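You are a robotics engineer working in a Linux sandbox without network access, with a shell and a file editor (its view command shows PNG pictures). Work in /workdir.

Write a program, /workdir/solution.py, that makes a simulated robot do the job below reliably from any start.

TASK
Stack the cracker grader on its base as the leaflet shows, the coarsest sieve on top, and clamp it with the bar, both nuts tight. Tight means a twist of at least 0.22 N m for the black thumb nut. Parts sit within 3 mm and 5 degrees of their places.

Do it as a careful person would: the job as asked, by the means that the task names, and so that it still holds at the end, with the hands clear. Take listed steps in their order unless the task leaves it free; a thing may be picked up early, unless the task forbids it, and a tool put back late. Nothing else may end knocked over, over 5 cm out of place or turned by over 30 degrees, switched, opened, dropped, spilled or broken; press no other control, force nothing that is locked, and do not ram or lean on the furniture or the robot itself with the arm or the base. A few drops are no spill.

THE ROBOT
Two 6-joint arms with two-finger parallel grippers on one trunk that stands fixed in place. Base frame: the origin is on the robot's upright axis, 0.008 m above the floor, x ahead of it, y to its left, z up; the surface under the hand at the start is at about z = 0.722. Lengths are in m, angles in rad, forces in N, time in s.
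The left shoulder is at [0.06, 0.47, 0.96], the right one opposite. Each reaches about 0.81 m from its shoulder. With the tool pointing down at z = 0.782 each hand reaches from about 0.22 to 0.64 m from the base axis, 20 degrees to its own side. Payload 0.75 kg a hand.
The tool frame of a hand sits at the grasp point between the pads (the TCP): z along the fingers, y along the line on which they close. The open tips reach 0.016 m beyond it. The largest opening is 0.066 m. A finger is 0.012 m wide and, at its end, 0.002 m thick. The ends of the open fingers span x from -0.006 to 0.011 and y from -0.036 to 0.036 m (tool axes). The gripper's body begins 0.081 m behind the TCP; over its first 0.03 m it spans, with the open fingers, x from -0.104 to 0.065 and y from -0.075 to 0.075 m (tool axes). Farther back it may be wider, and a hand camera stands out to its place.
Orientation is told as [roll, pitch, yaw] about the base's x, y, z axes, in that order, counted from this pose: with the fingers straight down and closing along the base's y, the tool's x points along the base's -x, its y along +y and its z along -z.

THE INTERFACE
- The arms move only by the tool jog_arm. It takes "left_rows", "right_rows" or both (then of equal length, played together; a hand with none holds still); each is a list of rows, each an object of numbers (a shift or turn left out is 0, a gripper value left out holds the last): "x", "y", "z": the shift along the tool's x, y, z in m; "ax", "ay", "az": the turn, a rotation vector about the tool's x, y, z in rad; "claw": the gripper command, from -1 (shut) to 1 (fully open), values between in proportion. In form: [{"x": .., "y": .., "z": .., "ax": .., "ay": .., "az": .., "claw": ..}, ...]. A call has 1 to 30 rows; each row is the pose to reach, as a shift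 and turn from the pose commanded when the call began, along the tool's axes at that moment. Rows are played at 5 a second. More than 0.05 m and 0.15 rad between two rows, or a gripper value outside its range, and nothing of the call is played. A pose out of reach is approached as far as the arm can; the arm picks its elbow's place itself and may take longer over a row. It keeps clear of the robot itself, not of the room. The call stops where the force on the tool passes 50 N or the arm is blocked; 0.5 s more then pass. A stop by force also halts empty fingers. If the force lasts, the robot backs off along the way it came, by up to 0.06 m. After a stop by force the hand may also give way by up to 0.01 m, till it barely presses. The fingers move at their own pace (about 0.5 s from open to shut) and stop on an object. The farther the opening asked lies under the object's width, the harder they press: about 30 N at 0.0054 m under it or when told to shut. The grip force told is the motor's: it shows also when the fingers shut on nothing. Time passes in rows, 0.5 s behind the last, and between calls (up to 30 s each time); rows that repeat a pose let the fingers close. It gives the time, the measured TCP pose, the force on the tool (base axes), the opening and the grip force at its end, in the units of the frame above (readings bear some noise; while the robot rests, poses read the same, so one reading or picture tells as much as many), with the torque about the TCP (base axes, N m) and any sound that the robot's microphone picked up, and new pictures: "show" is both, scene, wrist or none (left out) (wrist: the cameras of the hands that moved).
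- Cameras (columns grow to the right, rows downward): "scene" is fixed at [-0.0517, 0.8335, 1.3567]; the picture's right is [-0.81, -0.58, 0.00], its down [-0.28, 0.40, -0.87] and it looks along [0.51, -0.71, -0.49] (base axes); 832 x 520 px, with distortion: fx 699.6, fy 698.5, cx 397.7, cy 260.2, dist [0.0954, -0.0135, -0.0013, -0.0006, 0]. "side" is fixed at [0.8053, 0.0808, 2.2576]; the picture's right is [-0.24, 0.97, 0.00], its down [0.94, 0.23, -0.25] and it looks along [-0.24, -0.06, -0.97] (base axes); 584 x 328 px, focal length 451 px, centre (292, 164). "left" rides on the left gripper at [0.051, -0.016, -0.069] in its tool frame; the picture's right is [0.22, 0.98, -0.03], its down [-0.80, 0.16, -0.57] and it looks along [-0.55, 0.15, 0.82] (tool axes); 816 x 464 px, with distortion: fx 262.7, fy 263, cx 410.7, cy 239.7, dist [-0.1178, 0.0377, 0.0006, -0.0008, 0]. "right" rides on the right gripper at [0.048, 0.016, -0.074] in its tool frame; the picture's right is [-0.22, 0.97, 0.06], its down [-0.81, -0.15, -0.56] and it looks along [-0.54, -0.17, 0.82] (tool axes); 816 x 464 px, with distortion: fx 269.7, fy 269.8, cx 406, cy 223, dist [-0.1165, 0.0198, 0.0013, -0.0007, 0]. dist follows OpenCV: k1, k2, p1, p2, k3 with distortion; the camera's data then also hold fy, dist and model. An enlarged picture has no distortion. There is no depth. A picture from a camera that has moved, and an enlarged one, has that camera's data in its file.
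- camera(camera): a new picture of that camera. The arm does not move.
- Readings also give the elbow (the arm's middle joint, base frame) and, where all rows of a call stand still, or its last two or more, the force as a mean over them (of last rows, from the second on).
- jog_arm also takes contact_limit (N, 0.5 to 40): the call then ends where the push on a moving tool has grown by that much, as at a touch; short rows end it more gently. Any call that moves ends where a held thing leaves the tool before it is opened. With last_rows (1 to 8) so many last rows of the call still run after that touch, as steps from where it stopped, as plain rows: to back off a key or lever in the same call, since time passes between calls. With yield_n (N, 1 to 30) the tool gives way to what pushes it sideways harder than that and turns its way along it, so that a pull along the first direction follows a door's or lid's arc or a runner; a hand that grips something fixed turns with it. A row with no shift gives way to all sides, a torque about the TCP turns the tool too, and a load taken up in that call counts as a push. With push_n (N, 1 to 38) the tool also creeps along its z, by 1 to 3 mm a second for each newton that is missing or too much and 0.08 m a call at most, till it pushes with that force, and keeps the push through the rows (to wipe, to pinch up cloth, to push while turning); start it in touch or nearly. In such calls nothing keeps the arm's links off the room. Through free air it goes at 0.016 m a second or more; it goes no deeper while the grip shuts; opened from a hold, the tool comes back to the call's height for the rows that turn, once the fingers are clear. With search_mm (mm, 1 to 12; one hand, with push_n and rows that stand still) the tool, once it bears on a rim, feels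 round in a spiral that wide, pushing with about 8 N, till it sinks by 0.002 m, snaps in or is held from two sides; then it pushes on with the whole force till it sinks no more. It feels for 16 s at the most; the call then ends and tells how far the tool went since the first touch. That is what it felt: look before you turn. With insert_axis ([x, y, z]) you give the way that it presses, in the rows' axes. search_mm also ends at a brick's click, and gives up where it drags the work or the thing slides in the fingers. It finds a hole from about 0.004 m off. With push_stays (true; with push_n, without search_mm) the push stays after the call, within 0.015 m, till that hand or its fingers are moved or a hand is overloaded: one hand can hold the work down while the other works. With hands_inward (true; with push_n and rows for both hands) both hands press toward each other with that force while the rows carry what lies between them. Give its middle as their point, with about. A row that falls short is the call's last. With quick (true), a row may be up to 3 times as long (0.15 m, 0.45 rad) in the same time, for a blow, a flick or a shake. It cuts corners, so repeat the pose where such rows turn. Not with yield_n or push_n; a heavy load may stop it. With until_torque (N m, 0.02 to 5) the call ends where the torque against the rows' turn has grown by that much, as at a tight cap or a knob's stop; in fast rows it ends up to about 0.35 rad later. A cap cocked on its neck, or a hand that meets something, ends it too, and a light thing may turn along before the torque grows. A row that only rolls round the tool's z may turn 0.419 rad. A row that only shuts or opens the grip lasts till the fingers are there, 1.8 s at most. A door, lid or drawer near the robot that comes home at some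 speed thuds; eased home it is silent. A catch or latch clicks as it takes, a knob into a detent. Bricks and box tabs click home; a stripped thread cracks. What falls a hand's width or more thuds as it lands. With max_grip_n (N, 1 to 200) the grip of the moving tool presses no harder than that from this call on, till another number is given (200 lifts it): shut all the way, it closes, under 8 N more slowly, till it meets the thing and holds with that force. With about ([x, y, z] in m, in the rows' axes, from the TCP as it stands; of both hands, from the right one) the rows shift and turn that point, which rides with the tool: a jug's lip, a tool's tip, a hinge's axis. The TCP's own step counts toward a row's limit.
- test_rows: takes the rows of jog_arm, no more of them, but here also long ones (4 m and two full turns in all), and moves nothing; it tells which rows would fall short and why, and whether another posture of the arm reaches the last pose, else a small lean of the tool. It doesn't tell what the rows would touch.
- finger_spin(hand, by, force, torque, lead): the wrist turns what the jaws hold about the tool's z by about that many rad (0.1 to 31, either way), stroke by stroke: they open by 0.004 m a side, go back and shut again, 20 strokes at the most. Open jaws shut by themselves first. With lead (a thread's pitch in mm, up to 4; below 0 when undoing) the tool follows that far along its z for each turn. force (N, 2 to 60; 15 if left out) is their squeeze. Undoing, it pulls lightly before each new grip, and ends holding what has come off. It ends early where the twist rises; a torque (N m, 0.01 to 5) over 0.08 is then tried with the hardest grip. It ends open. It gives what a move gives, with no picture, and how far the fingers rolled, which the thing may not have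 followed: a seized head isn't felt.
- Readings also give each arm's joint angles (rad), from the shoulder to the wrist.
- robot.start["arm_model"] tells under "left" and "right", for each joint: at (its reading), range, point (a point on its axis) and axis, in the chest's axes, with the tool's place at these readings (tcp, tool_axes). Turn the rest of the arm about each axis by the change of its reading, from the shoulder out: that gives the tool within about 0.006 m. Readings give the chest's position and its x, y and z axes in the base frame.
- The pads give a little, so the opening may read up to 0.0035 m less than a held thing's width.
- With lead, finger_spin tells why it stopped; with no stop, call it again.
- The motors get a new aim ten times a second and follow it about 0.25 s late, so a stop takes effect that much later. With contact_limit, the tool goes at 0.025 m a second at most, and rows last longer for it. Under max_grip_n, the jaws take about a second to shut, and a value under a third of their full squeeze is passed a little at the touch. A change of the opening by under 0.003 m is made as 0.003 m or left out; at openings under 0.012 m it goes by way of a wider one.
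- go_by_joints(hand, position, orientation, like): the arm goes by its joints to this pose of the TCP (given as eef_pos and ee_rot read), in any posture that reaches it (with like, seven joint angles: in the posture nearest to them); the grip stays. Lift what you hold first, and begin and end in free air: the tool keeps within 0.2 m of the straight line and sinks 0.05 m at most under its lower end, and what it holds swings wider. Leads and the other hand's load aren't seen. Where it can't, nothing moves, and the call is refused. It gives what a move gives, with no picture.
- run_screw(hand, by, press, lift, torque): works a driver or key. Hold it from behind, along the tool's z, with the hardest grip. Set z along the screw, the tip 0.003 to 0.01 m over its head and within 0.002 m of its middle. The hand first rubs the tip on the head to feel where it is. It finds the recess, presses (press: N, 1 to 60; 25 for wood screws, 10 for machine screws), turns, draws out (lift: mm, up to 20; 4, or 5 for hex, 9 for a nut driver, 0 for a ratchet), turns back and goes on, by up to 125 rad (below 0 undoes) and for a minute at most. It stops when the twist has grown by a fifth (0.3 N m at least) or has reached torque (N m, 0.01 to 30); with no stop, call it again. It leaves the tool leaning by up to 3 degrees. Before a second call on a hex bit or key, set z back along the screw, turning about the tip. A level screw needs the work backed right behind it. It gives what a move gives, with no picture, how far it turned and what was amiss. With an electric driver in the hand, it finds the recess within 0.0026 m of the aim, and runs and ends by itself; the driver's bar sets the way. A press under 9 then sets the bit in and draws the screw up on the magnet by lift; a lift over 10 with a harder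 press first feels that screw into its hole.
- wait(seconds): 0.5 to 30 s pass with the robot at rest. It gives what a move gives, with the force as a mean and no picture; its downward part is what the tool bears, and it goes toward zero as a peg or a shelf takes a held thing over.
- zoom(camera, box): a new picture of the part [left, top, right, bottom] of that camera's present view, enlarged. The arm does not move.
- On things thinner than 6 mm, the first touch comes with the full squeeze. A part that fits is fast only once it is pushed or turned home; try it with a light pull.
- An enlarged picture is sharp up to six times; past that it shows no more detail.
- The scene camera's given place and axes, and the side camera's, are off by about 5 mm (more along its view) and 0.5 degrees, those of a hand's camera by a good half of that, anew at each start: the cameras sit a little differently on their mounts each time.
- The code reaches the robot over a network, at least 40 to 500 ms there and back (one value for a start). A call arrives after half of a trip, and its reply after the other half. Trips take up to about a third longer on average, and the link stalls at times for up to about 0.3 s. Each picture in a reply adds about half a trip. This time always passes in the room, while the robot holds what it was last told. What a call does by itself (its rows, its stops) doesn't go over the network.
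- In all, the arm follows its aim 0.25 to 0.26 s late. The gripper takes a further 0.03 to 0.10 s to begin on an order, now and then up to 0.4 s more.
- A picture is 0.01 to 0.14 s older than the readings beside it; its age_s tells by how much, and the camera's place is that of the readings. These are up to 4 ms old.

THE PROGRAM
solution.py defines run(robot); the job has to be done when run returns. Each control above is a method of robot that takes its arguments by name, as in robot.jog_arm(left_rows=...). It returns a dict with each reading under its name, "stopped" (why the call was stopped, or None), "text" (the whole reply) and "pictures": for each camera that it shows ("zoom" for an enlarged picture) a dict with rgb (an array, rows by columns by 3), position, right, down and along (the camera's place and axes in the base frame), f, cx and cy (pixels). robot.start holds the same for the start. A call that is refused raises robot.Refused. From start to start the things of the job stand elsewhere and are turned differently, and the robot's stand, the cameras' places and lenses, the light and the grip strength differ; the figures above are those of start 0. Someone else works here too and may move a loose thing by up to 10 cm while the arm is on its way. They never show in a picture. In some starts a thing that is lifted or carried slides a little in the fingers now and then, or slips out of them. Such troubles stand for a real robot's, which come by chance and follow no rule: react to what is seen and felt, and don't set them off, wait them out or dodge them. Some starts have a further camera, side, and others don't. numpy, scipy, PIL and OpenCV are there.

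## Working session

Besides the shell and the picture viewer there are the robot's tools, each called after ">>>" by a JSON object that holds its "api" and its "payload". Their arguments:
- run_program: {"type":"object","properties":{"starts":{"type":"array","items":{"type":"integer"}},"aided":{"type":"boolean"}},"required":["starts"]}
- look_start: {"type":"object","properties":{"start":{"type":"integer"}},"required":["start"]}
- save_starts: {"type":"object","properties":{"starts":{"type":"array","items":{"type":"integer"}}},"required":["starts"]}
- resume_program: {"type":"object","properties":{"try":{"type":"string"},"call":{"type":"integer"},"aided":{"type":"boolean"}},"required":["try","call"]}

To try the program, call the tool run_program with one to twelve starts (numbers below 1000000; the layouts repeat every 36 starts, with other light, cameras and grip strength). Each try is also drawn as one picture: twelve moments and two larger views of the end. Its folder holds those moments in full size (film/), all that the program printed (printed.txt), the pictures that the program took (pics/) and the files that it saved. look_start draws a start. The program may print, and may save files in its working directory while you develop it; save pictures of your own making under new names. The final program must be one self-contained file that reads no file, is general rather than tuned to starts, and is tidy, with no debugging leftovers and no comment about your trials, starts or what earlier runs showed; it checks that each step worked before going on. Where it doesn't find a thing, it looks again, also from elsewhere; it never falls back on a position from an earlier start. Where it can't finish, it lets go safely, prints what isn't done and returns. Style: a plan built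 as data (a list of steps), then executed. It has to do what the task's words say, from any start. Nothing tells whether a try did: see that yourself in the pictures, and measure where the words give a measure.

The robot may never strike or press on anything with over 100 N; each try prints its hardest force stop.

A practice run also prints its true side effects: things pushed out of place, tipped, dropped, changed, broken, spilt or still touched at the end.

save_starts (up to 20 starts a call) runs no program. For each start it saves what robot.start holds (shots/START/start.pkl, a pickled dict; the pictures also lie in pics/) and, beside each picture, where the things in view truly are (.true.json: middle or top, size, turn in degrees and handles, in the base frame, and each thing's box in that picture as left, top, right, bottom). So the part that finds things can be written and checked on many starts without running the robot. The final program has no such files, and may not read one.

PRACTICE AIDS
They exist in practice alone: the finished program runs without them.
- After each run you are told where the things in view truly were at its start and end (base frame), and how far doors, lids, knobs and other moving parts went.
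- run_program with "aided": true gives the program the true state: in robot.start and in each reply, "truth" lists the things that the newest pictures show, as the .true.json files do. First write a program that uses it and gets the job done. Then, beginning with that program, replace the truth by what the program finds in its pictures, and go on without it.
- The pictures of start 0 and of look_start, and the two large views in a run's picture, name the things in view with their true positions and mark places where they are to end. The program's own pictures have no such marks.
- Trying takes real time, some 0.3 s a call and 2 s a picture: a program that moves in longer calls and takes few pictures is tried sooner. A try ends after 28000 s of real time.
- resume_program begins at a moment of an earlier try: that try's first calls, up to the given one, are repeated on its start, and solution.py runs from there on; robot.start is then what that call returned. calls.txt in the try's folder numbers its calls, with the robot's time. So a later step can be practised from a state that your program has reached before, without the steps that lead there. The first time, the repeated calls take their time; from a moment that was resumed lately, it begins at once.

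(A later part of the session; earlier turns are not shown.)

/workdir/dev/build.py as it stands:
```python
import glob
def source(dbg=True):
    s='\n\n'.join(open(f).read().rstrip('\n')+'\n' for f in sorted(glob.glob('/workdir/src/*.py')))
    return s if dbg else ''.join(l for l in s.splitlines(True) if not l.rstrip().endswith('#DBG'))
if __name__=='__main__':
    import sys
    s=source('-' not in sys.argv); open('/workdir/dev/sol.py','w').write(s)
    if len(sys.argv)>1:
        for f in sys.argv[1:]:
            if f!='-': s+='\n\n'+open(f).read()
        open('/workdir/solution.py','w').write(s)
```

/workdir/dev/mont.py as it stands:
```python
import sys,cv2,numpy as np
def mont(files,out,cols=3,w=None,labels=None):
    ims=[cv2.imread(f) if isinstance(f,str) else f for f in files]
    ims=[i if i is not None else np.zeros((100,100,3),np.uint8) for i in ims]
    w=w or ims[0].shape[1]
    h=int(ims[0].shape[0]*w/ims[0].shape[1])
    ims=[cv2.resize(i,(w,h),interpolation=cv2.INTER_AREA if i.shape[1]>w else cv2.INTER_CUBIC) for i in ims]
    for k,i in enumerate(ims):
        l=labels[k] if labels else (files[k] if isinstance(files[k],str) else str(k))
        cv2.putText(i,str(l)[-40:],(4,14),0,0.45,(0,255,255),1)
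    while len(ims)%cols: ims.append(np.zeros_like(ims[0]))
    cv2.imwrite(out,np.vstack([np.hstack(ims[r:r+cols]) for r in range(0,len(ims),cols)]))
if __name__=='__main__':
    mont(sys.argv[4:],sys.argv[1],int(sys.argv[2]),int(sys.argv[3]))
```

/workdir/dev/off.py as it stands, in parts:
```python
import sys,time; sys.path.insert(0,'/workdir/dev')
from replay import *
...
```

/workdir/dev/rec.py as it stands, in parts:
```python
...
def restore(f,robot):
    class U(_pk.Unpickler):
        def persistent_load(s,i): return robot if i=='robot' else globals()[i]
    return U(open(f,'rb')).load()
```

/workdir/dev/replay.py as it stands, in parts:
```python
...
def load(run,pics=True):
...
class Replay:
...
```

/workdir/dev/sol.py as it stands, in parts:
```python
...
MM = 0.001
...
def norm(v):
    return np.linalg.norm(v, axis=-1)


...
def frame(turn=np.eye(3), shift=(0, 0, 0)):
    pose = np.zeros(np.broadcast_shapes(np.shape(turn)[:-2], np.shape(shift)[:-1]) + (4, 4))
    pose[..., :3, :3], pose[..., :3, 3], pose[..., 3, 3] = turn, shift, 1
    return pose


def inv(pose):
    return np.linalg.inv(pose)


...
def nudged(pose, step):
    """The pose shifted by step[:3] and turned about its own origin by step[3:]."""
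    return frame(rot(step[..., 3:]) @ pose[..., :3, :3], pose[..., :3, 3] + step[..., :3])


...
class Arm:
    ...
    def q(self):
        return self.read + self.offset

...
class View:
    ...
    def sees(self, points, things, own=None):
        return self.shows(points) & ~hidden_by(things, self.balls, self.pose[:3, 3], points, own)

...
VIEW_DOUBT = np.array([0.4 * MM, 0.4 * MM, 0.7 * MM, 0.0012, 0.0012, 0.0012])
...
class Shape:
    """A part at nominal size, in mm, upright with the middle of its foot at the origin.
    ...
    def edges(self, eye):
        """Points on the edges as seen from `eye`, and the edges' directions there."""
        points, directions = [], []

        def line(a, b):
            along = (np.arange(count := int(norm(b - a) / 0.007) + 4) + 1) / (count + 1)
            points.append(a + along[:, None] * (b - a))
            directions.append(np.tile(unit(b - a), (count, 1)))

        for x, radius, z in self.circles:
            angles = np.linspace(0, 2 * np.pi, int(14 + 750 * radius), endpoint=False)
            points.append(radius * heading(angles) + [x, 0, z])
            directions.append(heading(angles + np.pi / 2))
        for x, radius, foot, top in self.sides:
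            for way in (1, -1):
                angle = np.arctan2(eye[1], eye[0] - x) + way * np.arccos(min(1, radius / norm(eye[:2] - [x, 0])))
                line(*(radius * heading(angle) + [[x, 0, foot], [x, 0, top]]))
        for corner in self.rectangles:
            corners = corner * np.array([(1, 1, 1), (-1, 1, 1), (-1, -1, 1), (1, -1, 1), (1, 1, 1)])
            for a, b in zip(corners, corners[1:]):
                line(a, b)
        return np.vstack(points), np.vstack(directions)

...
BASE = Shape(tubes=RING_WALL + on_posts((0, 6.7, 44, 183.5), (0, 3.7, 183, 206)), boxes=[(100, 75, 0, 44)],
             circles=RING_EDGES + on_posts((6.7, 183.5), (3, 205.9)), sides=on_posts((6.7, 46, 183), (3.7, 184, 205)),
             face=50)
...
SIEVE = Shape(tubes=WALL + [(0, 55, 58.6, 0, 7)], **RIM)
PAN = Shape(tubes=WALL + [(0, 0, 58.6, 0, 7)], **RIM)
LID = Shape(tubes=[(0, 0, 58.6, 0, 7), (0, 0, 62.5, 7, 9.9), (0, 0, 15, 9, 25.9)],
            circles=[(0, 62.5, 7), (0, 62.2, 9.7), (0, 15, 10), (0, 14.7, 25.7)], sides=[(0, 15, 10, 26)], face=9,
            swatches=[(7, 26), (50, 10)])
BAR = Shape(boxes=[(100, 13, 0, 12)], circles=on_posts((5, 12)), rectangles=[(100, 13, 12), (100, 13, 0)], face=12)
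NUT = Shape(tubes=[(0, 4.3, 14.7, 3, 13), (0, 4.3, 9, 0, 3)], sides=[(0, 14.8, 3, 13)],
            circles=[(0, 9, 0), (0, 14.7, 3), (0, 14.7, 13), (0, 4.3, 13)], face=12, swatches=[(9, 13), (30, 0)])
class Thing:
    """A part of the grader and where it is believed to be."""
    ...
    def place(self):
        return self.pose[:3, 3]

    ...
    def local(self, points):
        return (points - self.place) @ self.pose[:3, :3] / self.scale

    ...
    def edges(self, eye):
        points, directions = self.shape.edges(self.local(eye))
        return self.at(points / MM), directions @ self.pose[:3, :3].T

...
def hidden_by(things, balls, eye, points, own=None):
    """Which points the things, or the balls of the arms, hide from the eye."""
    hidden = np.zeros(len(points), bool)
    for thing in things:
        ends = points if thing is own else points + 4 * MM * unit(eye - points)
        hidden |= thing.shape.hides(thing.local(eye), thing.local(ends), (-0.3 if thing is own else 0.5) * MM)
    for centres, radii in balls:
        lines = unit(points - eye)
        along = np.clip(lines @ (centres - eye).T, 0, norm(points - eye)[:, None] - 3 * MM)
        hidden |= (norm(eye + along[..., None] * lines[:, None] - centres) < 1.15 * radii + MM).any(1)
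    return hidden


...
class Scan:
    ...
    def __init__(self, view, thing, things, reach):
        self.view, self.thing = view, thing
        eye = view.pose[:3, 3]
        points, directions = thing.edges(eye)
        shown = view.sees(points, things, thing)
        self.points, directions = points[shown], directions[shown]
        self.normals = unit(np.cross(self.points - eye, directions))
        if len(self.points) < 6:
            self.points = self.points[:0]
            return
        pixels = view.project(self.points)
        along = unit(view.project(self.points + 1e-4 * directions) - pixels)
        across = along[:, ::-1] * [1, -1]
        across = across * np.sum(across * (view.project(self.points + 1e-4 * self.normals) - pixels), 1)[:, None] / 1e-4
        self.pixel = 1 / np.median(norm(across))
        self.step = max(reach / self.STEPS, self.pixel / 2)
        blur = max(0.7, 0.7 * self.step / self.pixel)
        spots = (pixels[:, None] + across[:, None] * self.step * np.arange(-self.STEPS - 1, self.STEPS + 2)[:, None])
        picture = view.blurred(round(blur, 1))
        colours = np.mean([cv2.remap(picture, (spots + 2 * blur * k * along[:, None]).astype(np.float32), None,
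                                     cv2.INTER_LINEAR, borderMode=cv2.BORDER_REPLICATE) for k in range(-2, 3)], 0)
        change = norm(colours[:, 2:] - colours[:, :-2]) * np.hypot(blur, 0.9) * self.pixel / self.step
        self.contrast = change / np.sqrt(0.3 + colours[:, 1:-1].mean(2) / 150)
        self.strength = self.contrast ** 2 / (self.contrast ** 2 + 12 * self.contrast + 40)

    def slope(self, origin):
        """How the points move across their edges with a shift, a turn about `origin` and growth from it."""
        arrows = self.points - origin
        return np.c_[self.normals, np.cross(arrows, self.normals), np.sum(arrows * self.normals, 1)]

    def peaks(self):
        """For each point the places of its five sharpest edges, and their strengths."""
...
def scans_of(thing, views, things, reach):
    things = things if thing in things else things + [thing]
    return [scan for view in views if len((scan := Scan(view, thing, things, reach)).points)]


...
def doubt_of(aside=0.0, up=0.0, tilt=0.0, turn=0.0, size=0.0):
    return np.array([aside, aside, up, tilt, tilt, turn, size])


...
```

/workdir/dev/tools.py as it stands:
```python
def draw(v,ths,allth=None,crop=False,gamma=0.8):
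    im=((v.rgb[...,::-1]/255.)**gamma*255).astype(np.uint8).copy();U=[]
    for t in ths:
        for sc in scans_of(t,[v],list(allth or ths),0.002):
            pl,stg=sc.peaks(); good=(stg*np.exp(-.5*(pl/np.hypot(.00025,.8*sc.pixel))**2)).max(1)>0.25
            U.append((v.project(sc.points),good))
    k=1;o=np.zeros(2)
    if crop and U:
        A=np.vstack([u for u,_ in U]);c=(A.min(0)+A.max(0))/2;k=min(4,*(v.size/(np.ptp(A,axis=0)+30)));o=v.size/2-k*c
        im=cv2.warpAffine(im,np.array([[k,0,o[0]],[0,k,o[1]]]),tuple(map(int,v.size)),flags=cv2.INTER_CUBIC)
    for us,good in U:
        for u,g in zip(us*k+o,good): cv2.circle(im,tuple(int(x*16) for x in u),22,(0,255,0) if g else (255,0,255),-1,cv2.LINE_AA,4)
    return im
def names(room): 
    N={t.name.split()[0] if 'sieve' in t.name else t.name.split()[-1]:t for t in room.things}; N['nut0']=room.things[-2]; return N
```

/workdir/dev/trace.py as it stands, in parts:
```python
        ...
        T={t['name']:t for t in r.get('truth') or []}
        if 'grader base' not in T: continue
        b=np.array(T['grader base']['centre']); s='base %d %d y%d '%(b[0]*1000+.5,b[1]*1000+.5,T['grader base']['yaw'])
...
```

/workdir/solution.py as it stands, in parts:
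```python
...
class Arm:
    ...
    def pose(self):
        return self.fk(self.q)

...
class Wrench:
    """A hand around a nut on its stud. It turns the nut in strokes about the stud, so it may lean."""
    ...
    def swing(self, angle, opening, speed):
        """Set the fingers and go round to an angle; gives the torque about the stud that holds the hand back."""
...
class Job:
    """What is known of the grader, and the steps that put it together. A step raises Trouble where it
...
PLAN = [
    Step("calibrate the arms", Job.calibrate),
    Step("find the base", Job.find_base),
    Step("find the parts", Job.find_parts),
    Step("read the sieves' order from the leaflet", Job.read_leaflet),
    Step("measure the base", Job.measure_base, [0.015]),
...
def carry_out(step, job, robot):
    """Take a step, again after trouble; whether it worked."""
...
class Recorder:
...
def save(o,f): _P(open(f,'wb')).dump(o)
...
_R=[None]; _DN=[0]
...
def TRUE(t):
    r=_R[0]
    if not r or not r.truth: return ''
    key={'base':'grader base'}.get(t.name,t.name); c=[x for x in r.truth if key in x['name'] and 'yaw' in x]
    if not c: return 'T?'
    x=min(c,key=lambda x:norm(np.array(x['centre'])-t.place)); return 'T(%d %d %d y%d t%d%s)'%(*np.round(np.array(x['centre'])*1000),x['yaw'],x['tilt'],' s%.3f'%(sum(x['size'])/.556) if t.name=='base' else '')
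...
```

View /tmp/m.png

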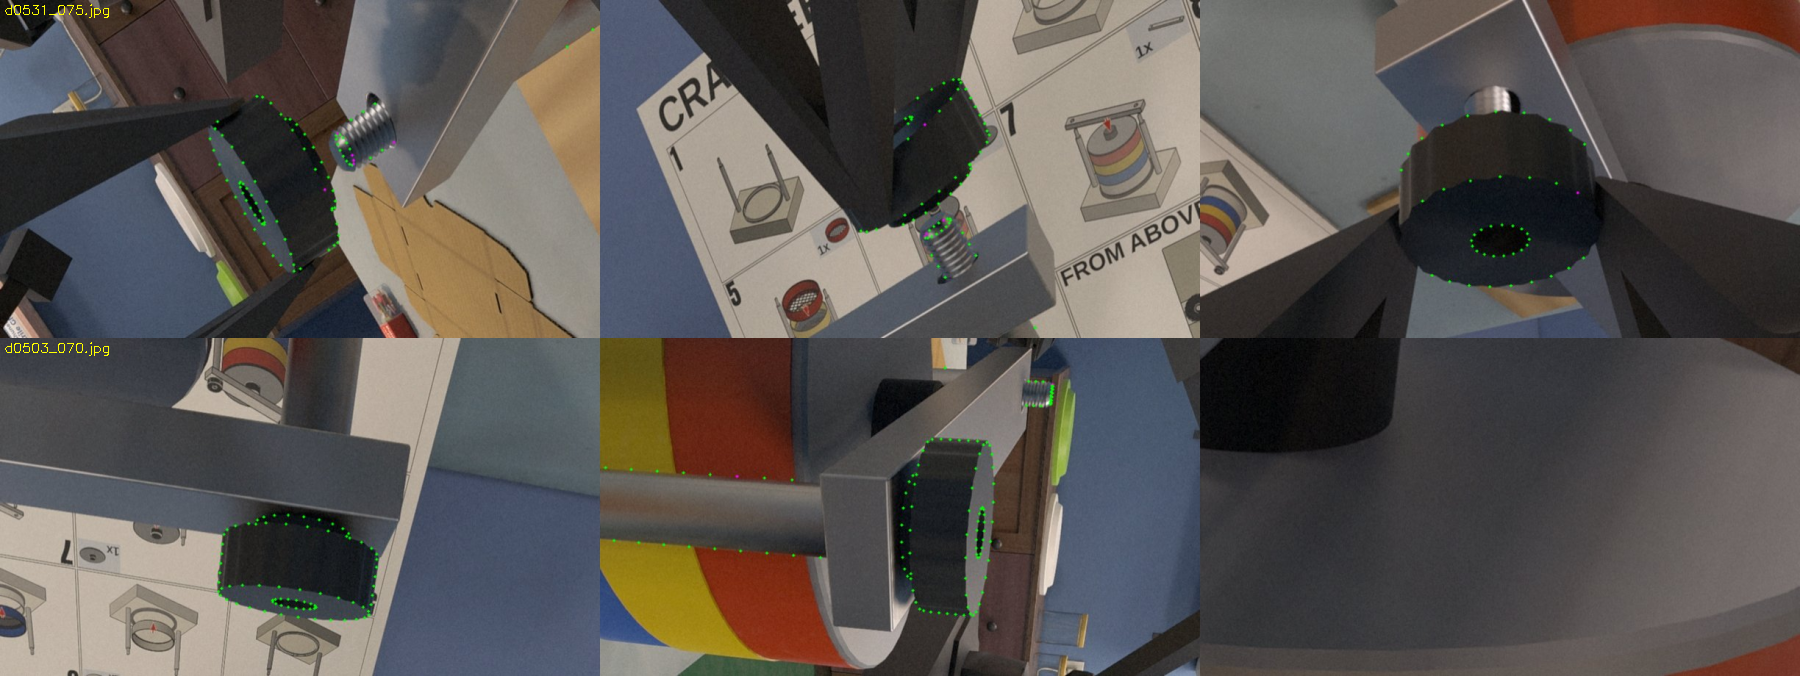

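View /tmp/m2.png

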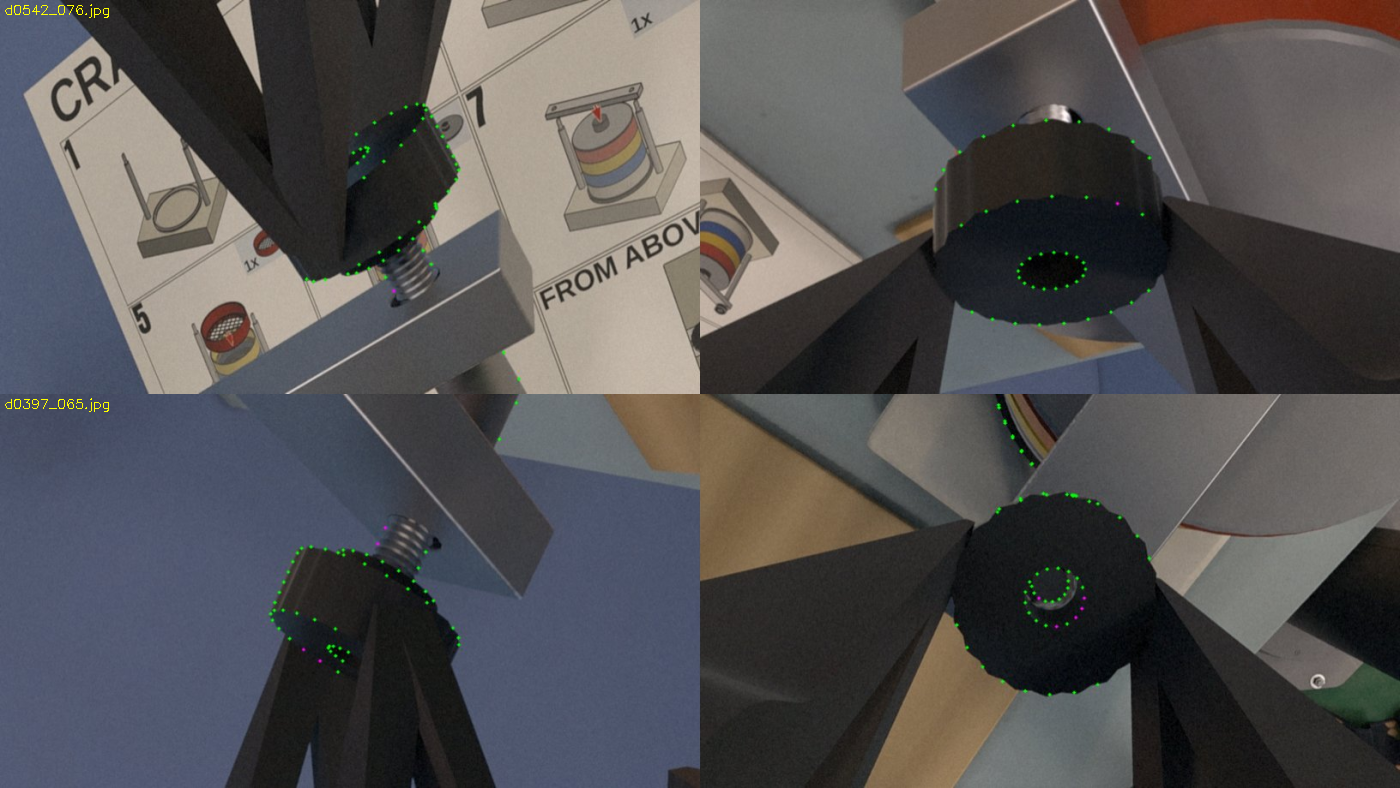

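```bash
cd /workdir/dev && cat > dump.py <<'E'
# replays a run with its own solution.py and dumps every close-up fit
import sys,os,pickle,copy
sys.path.insert(0,'/workdir/dev')
from replay import *
run=sys.argv[1]; os.makedirs('/tmp/w'+run,exist_ok=True); os.chdir('/tmp/w'+run)
src=open(f'/workdir/runs/{run}/solution.py').read(); R=Replay(run); name=run
exec(src); out=[]
def DRAW(views,movers,things):
    if len(views)<=4: out.append(dict(n=R.n,views=views,things=[(t.name,t.pose.copy(),t.scale) for t in things],movers=[things.index(m) for m in movers if m in things],truth=R.truth))
def LOG(*a): pass
_R[0]=R
try:
    job=Job(R)
    for st in PLAN:
        if not carry_out(st,job,R): break
except BaseException as e: print('end',repr(e))
save(out,f'/tmp/fits_{name}.pkl'); print(name,len(out),R.n)
E
(for r in 022_start0 021_start76; do timeout 500 python3 dump.py $r; done > /tmp/o1.txt 2>&1 &) ; for r in 022_start37 021_start113; do timeout 500 python3 dump.py $r; done 2>&1 | tail -8; sleep 3; tail -5 /tmp/o1.txt; ls -la /tmp/fits*
```

```text
Trouble at 'lay the bar over the studs': the bar is not where it was
Trouble at 'start the second nut': the nut and the base are not seen where they should be
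end SystemExit('replay diverged at 578: jog_arm vs zoom')
022_start37 80 578
end TypeError('slice indices must be integers or None or have an __index__ method')
021_start113 6 80
end SystemExit('replay diverged at 276: jog_arm vs zoom')
022_start0 43 276
end TypeError('slice indices must be integers or None or have an __index__ method')
021_start76 6 86
-rw-r--r-- 1 agent agent  13625933 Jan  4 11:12 /tmp/fits_021_start113.pkl
-rw-r--r-- 1 agent agent  13624537 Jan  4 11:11 /tmp/fits_021_start76.pkl
-rw-r--r-- 1 agent agent  98422032 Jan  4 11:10 /tmp/fits_022_start0.pkl
-rw-r--r-- 1 agent agent 185800550 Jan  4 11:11 /tmp/fits_022_start37.pkl
```

```bash
cd /workdir/dev && cat > t20.py <<'E'
from off import *
PAN.circles=SIEVE.circles; PAN.sides=SIEVE.sides
P=[]
def par(n,cells,sd=0.6): P.append((n,cells,sd*MM))
for i,n in enumerate(('in44','in51','out44','out52')):
    par('ring r '+n,[(BASE.circles,i,1,1)]); par('ring z '+n,[(BASE.circles,i,2,1)],0.05 if i==2 else .6)
par('POST',[(BASE.circles,i,0,(-1)**i) for i in range(4,8)]+[(BASE.sides,i,0,(-1)**i) for i in range(4)]+[(BASE.tubes,i,0,1 if BASE.tubes[i,0]>0 else -1) for i in range(2,6)])
P[-1]=('POST',[(A,i,0,np.sign(A[i,0])) for A in(BASE.circles,BASE.sides,BASE.tubes) for i in range(len(A)) if A[i,0]],.6*MM)
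par('post r',[(BASE.sides,i,1,1) for i in(0,2)]+[(BASE.tubes,i,2,1) for i in(2,4)]); par('stud r',[(BASE.sides,i,1,1) for i in(1,3)]+[(BASE.tubes,i,2,1) for i in(3,5)])
par('shoulder z',[(BASE.circles,i,2,1) for i in(4,6)]+[(BASE.tubes,i,4,1) for i in(2,4)]); par('stud z',[(BASE.circles,i,2,1) for i in(5,7)],.1);par('stud top r',[(BASE.circles,i,1,1) for i in(5,7)])
for i,n in enumerate(('top','in','foot')): par('rim r '+n,[(SIEVE.circles,i,1,1)],.3); par('rim z '+n,[(SIEVE.circles,i,2,1)],.05 if i==0 else .4)
par('rim side',[(SIEVE.sides,0,1,1)],.12)
for i in range(4): par(f'lid r{i}',[(LID.circles,i,1,1)],.3); par(f'lid z{i}',[(LID.circles,i,2,1)],.05 if i==0 else .4)
par('knob',[(LID.sides,0,1,1)])
for i in range(2):
    for j in range(3): par(f'bar {i}{j}',[(BAR.rectangles,i,j,1)],.15)
par('bar hole x',[(BAR.circles,i,0,(-1)**i) for i in range(2)]); par('bar hole r',[(BAR.circles,i,1,1) for i in range(2)])
for i in range(4): par(f'nut r{i}',[(NUT.circles,i,1,1)],.3); par(f'nut z{i}',[(NUT.circles,i,2,1)],.05 if i==2 else .3)
par('nut side',[(NUT.sides,0,1,1)],.15)
def bump(k,d):
    for A,i,j,s in P[k][1]: A[i,j]+=s*d
src=build.source().replace("int(14 + 750 * radius)","int(14 + 750 * (round(radius/.008)*.008))").replace("int(norm(b - a) / 0.007) + 4","int(norm(b - a) / 0.015)*2 + 4").replace("self.points, directions = points[shown], directions[shown]","self.points, directions, self.shown = points[shown], directions[shown], shown").replace("-0.3 if thing is own","-0.7 if thing is own")
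g={}; exec(src,g); Shape.edges=g['Shape'].edges; Scan=g['Scan']; hidden_by=g['hidden_by']
RUNS={'022_start0':.9458,'022_start37':1.0665,'021_start76':.975,'021_start113':None}; REC=[]
SHP={'base':BASE,'pan':PAN,'lid':LID,'bar':BAR,'nut':NUT}
for ri,(run,s) in enumerate(RUNS.items()):
    seen=set()
    for r in restore(f'/tmp/fits_{run}.pkl',None):
        if r['n'] in seen or len(r['views'])<2: continue
        seen.add(r['n']); s=s or sum([t for t in r['truth'] if t['name']=='grader base'][0]['size'])/.556
        T=[Thing(n,SHP.get(n,SIEVE),p,s*.997) for n,p,_ in r['things']]; b=T[0]; k=s*.997/r['things'][0][2]; o=b.place+Z*.05
        M=[t for t in T if norm((t.place-b.place)[:2])<.1]
        for t in M: t.pose=frame(t.pose[:3,:3],o+(t.place-o)*(k if T.index(t) not in r['movers'] or t is b else 1))
        if 0 not in r['movers']: continue
        REC.append(dict(run=ri,n=r['n'],T=T,M=M,V=r['views'],p0=[t.pose for t in M],v0=[v.pose for v in r['views']],s=s,x=np.zeros(6*len(M)+6*len(r['views']))))
N=len(P)+4; sd=np.r_[[p[2] for p in P],[.004]*4]; th=np.zeros(N); th[-4:]=-.003/.004
for it,w in enumerate((1.5,1,.7,.4,.3,.25,.25)):
    H=np.eye(N); gv=-th.copy(); back=[]
    for r in REC:
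        M,V=r['M'],r['V']; sp=np.concatenate([doubt_of(.002,.002,.01,.02)[:6]*t.shape.freedom[:6] for t in M]+[VIEW_DOUBT*1.5]*len(V)); rows=[]
        for ti,t in enumerate(M):
            for sc in scans_of(t,V,r['T'],4*w*MM):
                J=np.zeros((len(sc.points),N+len(sp))); S=sc.slope(t.place); J[:,N+6*ti:N+6*ti+6]=S[:,:6]; J[:,len(P)+r['run']]=S[:,6]
                c=N+6*len(M)+6*V.index(sc.view); J[:,c:c+6]=-sc.slope(sc.view.pose[:3,3])[:,:6]
                for k,p in enumerate(P):
                    if any(p[1][0][0] is A for A in(t.shape.circles,t.shape.sides,t.shape.rectangles)):
                        bump(k,1e-7); q=t.edges(sc.view.pose[:3,3])[0]; bump(k,-1e-7)
                        if len(q)==len(sc.shown): J[:,k]=np.sum((q[sc.shown]-sc.points)*sc.normals,1)/1e-7
                pl,st=sc.peaks(); pull=st*np.exp(-.5*(pl/np.hypot(w*MM,.8*sc.pixel))**2); wt=np.sqrt(pull.max(1))/(.8*sc.pixel+.3*MM)
                rows.append(np.c_[J*np.r_[sd,sp],np.sum(pl*pull**2,1)/(np.sum(pull**2,1)+1e-12)]*wt[:,None])
        A=np.vstack(rows); G=A.T@A; B=np.linalg.solve(G[N:-1,N:-1]+np.eye(len(sp)),np.c_[G[N:-1,:N],G[N:-1,-1]-r['x']])
        H+=G[:N,:N]-G[:N,N:-1]@B[:,:N]; gv+=G[:N,-1]-G[:N,N:-1]@B[:,-1]; back.append((B,sp))
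    d=np.linalg.solve(H,gv)*(it>0); th+=d
    for k in range(len(P)): bump(k,d[k]*sd[k])
    for r,(B,sp) in zip(REC,back):
        r['x']+=B[:,-1]-B[:,:N]@d; x=(r['x']*sp).reshape(-1,6)
        for t,p,c in zip(r['M']+r['V'],r['p0']+r['v0'],x): t.pose=nudged(p,c)
        for t in r['T']: t.scale=r['s']*(1+th[len(P)+r['run']]*.004)
e=np.sqrt(np.diag(inv(H)))*sd/MM
print('; '.join('%s %.2f (%+.2f±%.2f)'%(p[0],p[1][0][0][p[1][0][1:3]]/MM,th[k]*sd[k]/MM,e[k]) for k,p in enumerate(P))); print('scales',th[-4:]*.4)
for r in REC[::2]: print(r['run'],r['n'],' '.join('%s %.1f'%(t.name[:3],r['T'][0].local(t.place)[2]/MM) for t in sorted(r['M'][1:],key=lambda t:t.place[2])))
E
timeout 570 python3 t20.py
```

```text
Traceback (most recent call last):
  File "/workdir/dev/t20.py", line 48, in <module>
    if len(q)==len(sc.shown): J[:,k]=np.sum((q[sc.shown]-sc.points)*sc.normals,1)/1e-7
                   ^^^^^^^^
AttributeError: 'Scan' object has no attribute 'shown'
```

```bash
cd /workdir/dev && sed -i "s/Scan=g\['Scan'\]; hidden_by=g\['hidden_by'\]/scans_of=g['scans_of']; import off; off.hidden_by=g['hidden_by']/" t20.py && timeout 570 python3 t20.py
```

```text
ring r in44 59.67 (+0.17±0.10); ring z in44 44.43 (+0.43±0.13); ring r in51 59.76 (+0.26±0.06); ring z in51 49.96 (-1.34±0.10); ring r out44 66.03 (-0.17±0.06); ring z out44 44.04 (+0.04±0.05); ring r out52 66.08 (-0.12±0.05); ring z out52 51.34 (-1.36±0.09); POST 84.38 (-0.62±0.06); post r 6.50 (-0.20±0.01); stud r 3.75 (+0.05±0.02); shoulder z 183.76 (+0.26±0.09); stud z 205.81 (-0.09±0.09); stud top r 2.88 (-0.12±0.04); rim r top 62.78 (+0.28±0.05); rim z top 34.96 (-0.04±0.05); rim r in 59.83 (+0.23±0.05); rim z in 33.99 (+0.29±0.06); rim r foot 62.88 (+0.38±0.05); rim z foot 6.96 (-0.04±0.07); rim side 62.69 (+0.19±0.04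); lid r0 62.89 (+0.39±0.05); lid z0 7.04 (+0.04±0.05); lid r1 62.52 (+0.32±0.05); lid z1 8.80 (-0.90±0.08); lid r2 14.96 (-0.04±0.06); lid z2 9.73 (-0.27±0.09); lid r3 14.92 (+0.22±0.04); lid z3 24.75 (-0.95±0.09); knob 14.91 (-0.09±0.04); bar 00 99.98 (-0.02±0.10); bar 01 12.82 (-0.18±0.03); bar 02 11.97 (-0.03±0.04); bar 10 100.04 (+0.04±0.10); bar 11 12.92 (-0.08±0.05); bar 12 0.13 (+0.13±0.06); bar hole x 84.28 (-0.72±0.10); bar hole r 4.80 (-0.20±0.04); nut r0 9.14 (+0.14±0.09); nut z0 -0.02 (-0.02±0.08); nut r1 14.72 (+0.02±0.06); nut z1 3.03 (+0.03±0.07); nut r2 14.71 (+0.01±0.06); nut z2 13.00 (-0.00±0.05); nut r3 4.31 (+0.01±0.04); nut z3 13.04 (+0.04±0.06); nut side 14.80 (-0.00±0.05)
scales [-0.53 -0.67 -0.82 -0.07]
0 59 
0 84 pan 45.2
0 108 pan 44.7 med 87.3
0 120 pan 44.8 med 72.6
0 148 pan 45.5 med 73.1 fin 100.8
0 179 pan 45.1 med 74.4 fin 103.0 coa 141.5
0 189 pan 45.9 med 74.2 fin 101.5 coa 128.9
0 214 pan 45.6 med 73.5 fin 100.9 coa 130.7 lid 159.0
0 241 pan 43.9 med 72.2 fin 100.3 coa 128.3 lid 157.3 bar 210.1
0 269 pan 45.6 med 73.7 fin 100.9 coa 130.0 lid 157.3 bar 213.4
1 82 pan 59.5
1 91 pan 44.9
1 116 pan 45.3 fin 73.4
1 140 pan 46.7 fin 74.8 med 111.5
1 152 pan 46.5 fin 73.6 med 101.1
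1 176 pan 45.4 fin 73.9 med 102.5 coa 129.7
1 205 pan 46.1 fin 73.3 med 100.5 coa 128.2 lid 172.2
1 215 pan 46.2 fin 73.1 med 100.4 coa 128.6 lid 170.3
1 227 pan 45.4 fin 73.0 med 101.0 coa 129.7 lid 172.2
1 246 pan 45.6 fin 73.1 med 100.9 coa 130.7 lid 157.4
1 330 pan 44.4 fin 73.0 med 100.5 coa 129.9 lid 156.6 bar 184.9
1 392 pan 46.4 fin 74.5 med 102.6 coa 130.7 lid 159.4 bar 186.4 nut 215.5
1 405 pan 45.4 fin 73.5 med 101.6 coa 129.7 lid 157.8 bar 183.1 nut 203.0
1 503 pan 45.9 fin 74.8 med 102.0 coa 129.5 lid 158.1 bar 184.0 nut 195.9
1 542 pan 45.9 fin 74.0 med 102.1 coa 129.4 lid 158.8 bar 183.6 nut 197.0 nut 204.4
1 565 pan 45.6 fin 73.7 med 101.8 coa 129.8 lid 158.6 bar 185.2 nut 196.5 nut 216.0
2 83 pan 59.1
3 79 pan 56.2
```

```bash
cd /workdir/dev && cat > state_at.py <<'E'
# state_at.py run step call : replays from a step's checkpoint up to a call, saves (job, wrench)
import sys,os,pickle,copy
sys.path.insert(0,'/workdir/dev')
from replay import *
name,step,upto=sys.argv[1],int(sys.argv[2]),int(sys.argv[3]); os.chdir('/tmp')
R=Replay(name); exec(open(f'/workdir/runs/{name}/solution.py').read())
R.n=int([l for l in open(f'/workdir/runs/{name}/log.txt') if l.startswith(f'STEP {step} ')][0].split()[-4])
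def DRAW(*a): pass
W=[]; _i=Wrench.__init__
def init(s,*a): W.append(s); _i(s,*a)
Wrench.__init__=init
def LOG(*a):
    if R.n==upto: print(a); save((job,W[-1]),f'/workdir/runs/{name}/at{upto}.pkl'); sys.exit()
_R[0]=R; job=restore(f'/workdir/runs/{name}/step{step}.pkl',R); carry_out(PLAN[step],job,R)
E
python3 state_at.py 022_start37 12 477; python3 state_at.py 022_start0 12 460
cat > exp2.py <<'E'
@harness
def run(robot):
    name,n=EXP
    d=f'/workdir/runs/{name}/'; _R[0]=robot=Recorder(robot,_pk.load(open(d+'rec.pkl','rb'))); robot.n=n
    job,w=restore(d+f'at{n}.pkl',robot); arm=w.arm; G=[200]; jog=robot.jog_arm
    robot.jog_arm=lambda **k: jog(max_grip_n=G[0],**k)
    for G[0] in (4,4,6,6,8,8,10,10,12,12,15,15,18,18,22,22):
        t=w.swing(1.04,0,1.3); r=arm.reply
        w.swing(0,w.loose,1.6)
        LOG('==== grip',G[0],r[arm.name+'_gripper_force'],'T %.2f'%t,TRUE(w.nut),TRUE(job.base))
    LOG('idle',w.swing(1.04,w.loose,1.3))
E
cd /workdir; dev/mk; cp solution.py /tmp/b.py; (cat /tmp/b.py; echo "EXP=('022_start37',477)"; cat dev/exp2.py) > solution.py; sed -n '476,479p' runs/022_start37/calls.txt
```

```text
('swing 0.00 left -3.3 open 41.5 T -0.05 -0.07', array([-0.67, -0.44,  0.76]), 'T(440 186 949 y134 t0)')
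('swing 0.00 left 8.3 open 37.2 T -0.06 -0.09', array([ 0.51,  0.31, -0.04]), 'T(515 94 913 y100 t0)')
476 1064.0 s jog_arm
477 1069.8 s jog_arm
478 1071.7 s jog_arm
479 1073.4 s jog_arm
```

>>> {"api": "resume_program", "payload": {"try": "022_start37", "call": 477, "aided": true}}

```text
start 37: the program ran to its end; ended at 1201 s after 33 calls; force stops 0; side effects: none; picture: runs/023_start37/film.png
truly, at the start (base frame, m): grader base middle [0.441, 0.096, 0.843], turned 91.0 degrees; crumb pan middle [0.678, 0.444, 0.758], turned -178.0 degrees; fine sieve middle [0.615, -0.31, 0.76], turned -11.0 degrees; medium sieve middle [0.439, 0.44, 0.76], turned 63.0 degrees; coarse sieve middle [0.471, 0.294, 0.76], turned 176.0 degrees; grader lid middle [0.534, -0.111, 0.756], turned -6.0 degrees; clamp bar middle [0.384, -0.177, 0.748], turned 89.0 degrees; black thumb nut middle [0.499, -0.208, 0.749], turned 95.0 degrees; black thumb nut middle [0.44, -0.222, 0.749], turned 175.0 degrees; grader parts board middle [0.517, 0.373, 0.737], turned -85.0 degrees; grader parts board middle [0.482, -0.18, 0.737], turned -92.0 degrees; grader leaflet middle [0.792, 0.043, 0.866], turned -95.0 degrees
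truly, at the end (base frame, m): grader base middle [0.441, 0.097, 0.843], turned 91.0 degrees; crumb pan middle [0.441, 0.097, 0.8], turned 151.0 degrees; fine sieve middle [0.44, 0.098, 0.83], turned 13.0 degrees; medium sieve middle [0.439, 0.099, 0.86], turned 150.0 degrees; coarse sieve middle [0.44, 0.098, 0.89], turned -105.0 degrees; grader lid middle [0.44, 0.097, 0.915], turned 64.0 degrees; clamp bar middle [0.44, 0.097, 0.936], turned -89.0 degrees; black thumb nut middle [0.439, 0.186, 0.949], turned 46.0 degrees; black thumb nut middle [0.44, -0.221, 0.749], turned 175.0 degrees; grader parts board middle [0.517, 0.373, 0.737], turned -85.0 degrees; brown mailer front wall middle [0.399, -0.584, 0.735], turned to 0.0 degrees (shut 90.0, open 0.0); brown mailer left front ear middle [0.478, -0.491, 0.735], turned to -0.0 degrees (shut 90.0, open 0.0); brown mailer right front ear middle [0.322, -0.679, 0.735], turned to -0.0 degrees (shut 90.0, open 0.0); brown mailer middle [0.467, -0.64, 0.735], turned -130.0 degrees; brown mailer left outer wall middle [0.547, -0.544, 0.735], turned to 0.0 degrees (shut 90.0, open 0.0); brown mailer left wall top middle [0.566, -0.521, 0.735], turned to 0.0 degrees (shut 90.0, open 0.0)
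truly, parts that move: brown mailer front wall turns from 90 (shut) to 0 (open) degrees: 0 at the start, 0 to 0 on the way, 0 at the end; brown mailer left front ear turns from 90 (shut) to 0 (open) degrees: -0 at the start, -0 to -0 on the way, -0 at the end; brown mailer right front ear turns from 90 (shut) to 0 (open) degrees: -0 at the start, -0 to -0 on the way, -0 at the end; brown mailer left outer wall turns from 90 (shut) to 0 (open) degrees: 0 at the start, 0 to 0 on the way, 0 at the end; brown mailer left wall top turns from 90 (shut) to 0 (open) degrees: 0 at the start, 0 to 0 on the way, 0 at the end; brown mailer right outer wall turns from 90 (shut) to 0 (open) degrees: 0 at the start, 0 to 0 on the way, 0 at the end; brown mailer left inner wall turns from 90 (shut) to 0 (open) degrees: 0 at the start, 0 to 0 on the way, 0 at the end; brown mailer left back ear turns from 90 (shut) to 0 (open) degrees: 0 at the start, 0 to 0 on the way, 0 at the end
```

```bash
cd /workdir; dev/lg 023 | grep -v "swing 0.00" | cut -c1-150;  (cat /tmp/b.py; echo "EXP=('022_start0',460)"; cat dev/exp2.py) > solution.py
```

```text
 478 1074 swing 1.04 left -3.3 open 31.6 T 0.03 0.01 [1.6 0.5 0.7] T(440 186 949 y78 t0)
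 479 1078 ==== grip 4 4.0 T 0.01 T(440 186 949 y78 t0) T(441 97 843 y91 t0 s1.067)
 480 1082 swing 1.04 left -3.3 open 30.9 T 0.08 0.20 [4.2 3. -0. ] T(440 186 949 y57 t0)
 481 1086 ==== grip 4 1.5 T 0.20 T(440 186 949 y57 t0) T(441 97 843 y91 t0 s1.067)
 482 1090 swing 1.04 left -3.3 open 30.3 T 0.25 0.33 [7.3 6.7 0. ] T(439 186 949 y56 t0)
 483 1094 ==== grip 6 4.2 T 0.33 T(439 186 949 y56 t0) T(441 97 843 y91 t0 s1.067)
 484 1098 swing 1.04 left -3.3 open 30.9 T 0.15 0.23 [5.5 4.2 0.6] T(439 186 949 y56 t0)
 485 1102 ==== grip 6 2.6 T 0.23 T(439 186 949 y56 t0) T(441 97 843 y91 t0 s1.067)
 486 1106 swing 1.04 left -3.3 open 30.9 T 0.22 0.28 [2.6 1.6 0.3] T(439 186 949 y56 t0)
 487 1110 ==== grip 8 6.8 T 0.28 T(439 186 949 y56 t0) T(441 97 843 y91 t0 s1.067)
 488 1114 swing 1.04 left -3.3 open 30.9 T 0.20 0.28 [3.6 2.2 0.2] T(439 186 949 y56 t0)
 489 1118 ==== grip 8 5.8 T 0.28 T(439 186 949 y56 t0) T(441 97 843 y91 t0 s1.067)
 490 1122 swing 1.04 left -3.3 open 30.3 T 0.33 0.36 [7. 5.9 1.1] T(439 186 949 y54 t0)
 491 1126 ==== grip 10 8.7 T 0.36 T(439 186 949 y54 t0) T(441 97 843 y91 t0 s1.067)
 492 1130 swing 1.04 left -3.3 open 30.3 T 0.29 0.36 [6.9 6.5 0.5] T(439 186 949 y54 t0)
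 493 1134 ==== grip 10 7.6 T 0.36 T(439 186 949 y54 t0) T(441 97 843 y91 t0 s1.067)
 494 1138 swing 1.04 left -3.3 open 28.2 T 0.23 0.39 [8.8 8.9 -0. ] T(439 186 949 y53 t0)
 495 1142 ==== grip 12 8.4 T 0.39 T(439 186 949 y53 t0) T(441 97 843 y91 t0 s1.067)
 496 1147 swing 1.04 left -3.3 open 29.6 T 0.35 0.40 [7.4 6.7 0. ] T(439 186 949 y53 t0)
 497 1151 ==== grip 12 10.0 T 0.40 T(439 186 949 y53 t0) T(441 97 843 y91 t0 s1.067)
 498 1155 swing 1.04 left -3.3 open 28.9 T 0.38 0.53 [7.9 7.2 -0.9] T(439 186 949 y51 t0)
 499 1159 ==== grip 15 16.0 T 0.53 T(439 186 949 y51 t0) T(441 97 843 y91 t0 s1.067)
 500 1163 swing 1.04 left -3.3 open 30.9 T 0.42 0.53 [2.6 1.7 0.5] T(439 186 949 y51 t0)
 501 1167 ==== grip 15 13.3 T 0.53 T(439 186 949 y51 t0) T(441 97 843 y91 t0 s1.067)
 502 1171 swing 1.04 left -3.3 open 30.3 T 0.35 0.41 [6. 5.2 -0.1] T(439 186 949 y49 t0)
 503 1175 ==== grip 18 14.6 T 0.41 T(439 186 949 y49 t0) T(441 97 843 y91 t0 s1.067)
 504 1178 swing 1.04 left -3.3 open 30.6 T 0.40 0.45 [5.2 4.7 0.3] T(439 186 949 y48 t0)
 505 1182 ==== grip 18 16.2 T 0.45 T(439 186 949 y48 t0) T(441 97 843 y91 t0 s1.067)
 506 1186 swing 1.04 left -3.3 open 30.9 T 0.46 0.52 [3.3 2.7 0.6] T(439 186 949 y47 t0)
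 507 1190 ==== grip 22 17.6 T 0.52 T(439 186 949 y47 t0) T(441 97 843 y91 t0 s1.067)
 508 1194 swing 1.04 left -3.3 open 30.6 T 0.44 0.52 [5. 4.6 0.3] T(439 186 949 y46 t0)
 509 1198 ==== grip 22 18.5 T 0.52 T(439 186 949 y46 t0) T(441 97 843 y91 t0 s1.067)
 510 1201 swing 1.04 left -3.3 open 41.5 T 0.01 0.05 [-0.16 -0.92 -0.44] T(439 186 949 y46 t0)
 510 1201 idle 0.05425321718812343
real time 294.3721625804901 cpu 1.784984643
510 1201.2 s jog_arm
```

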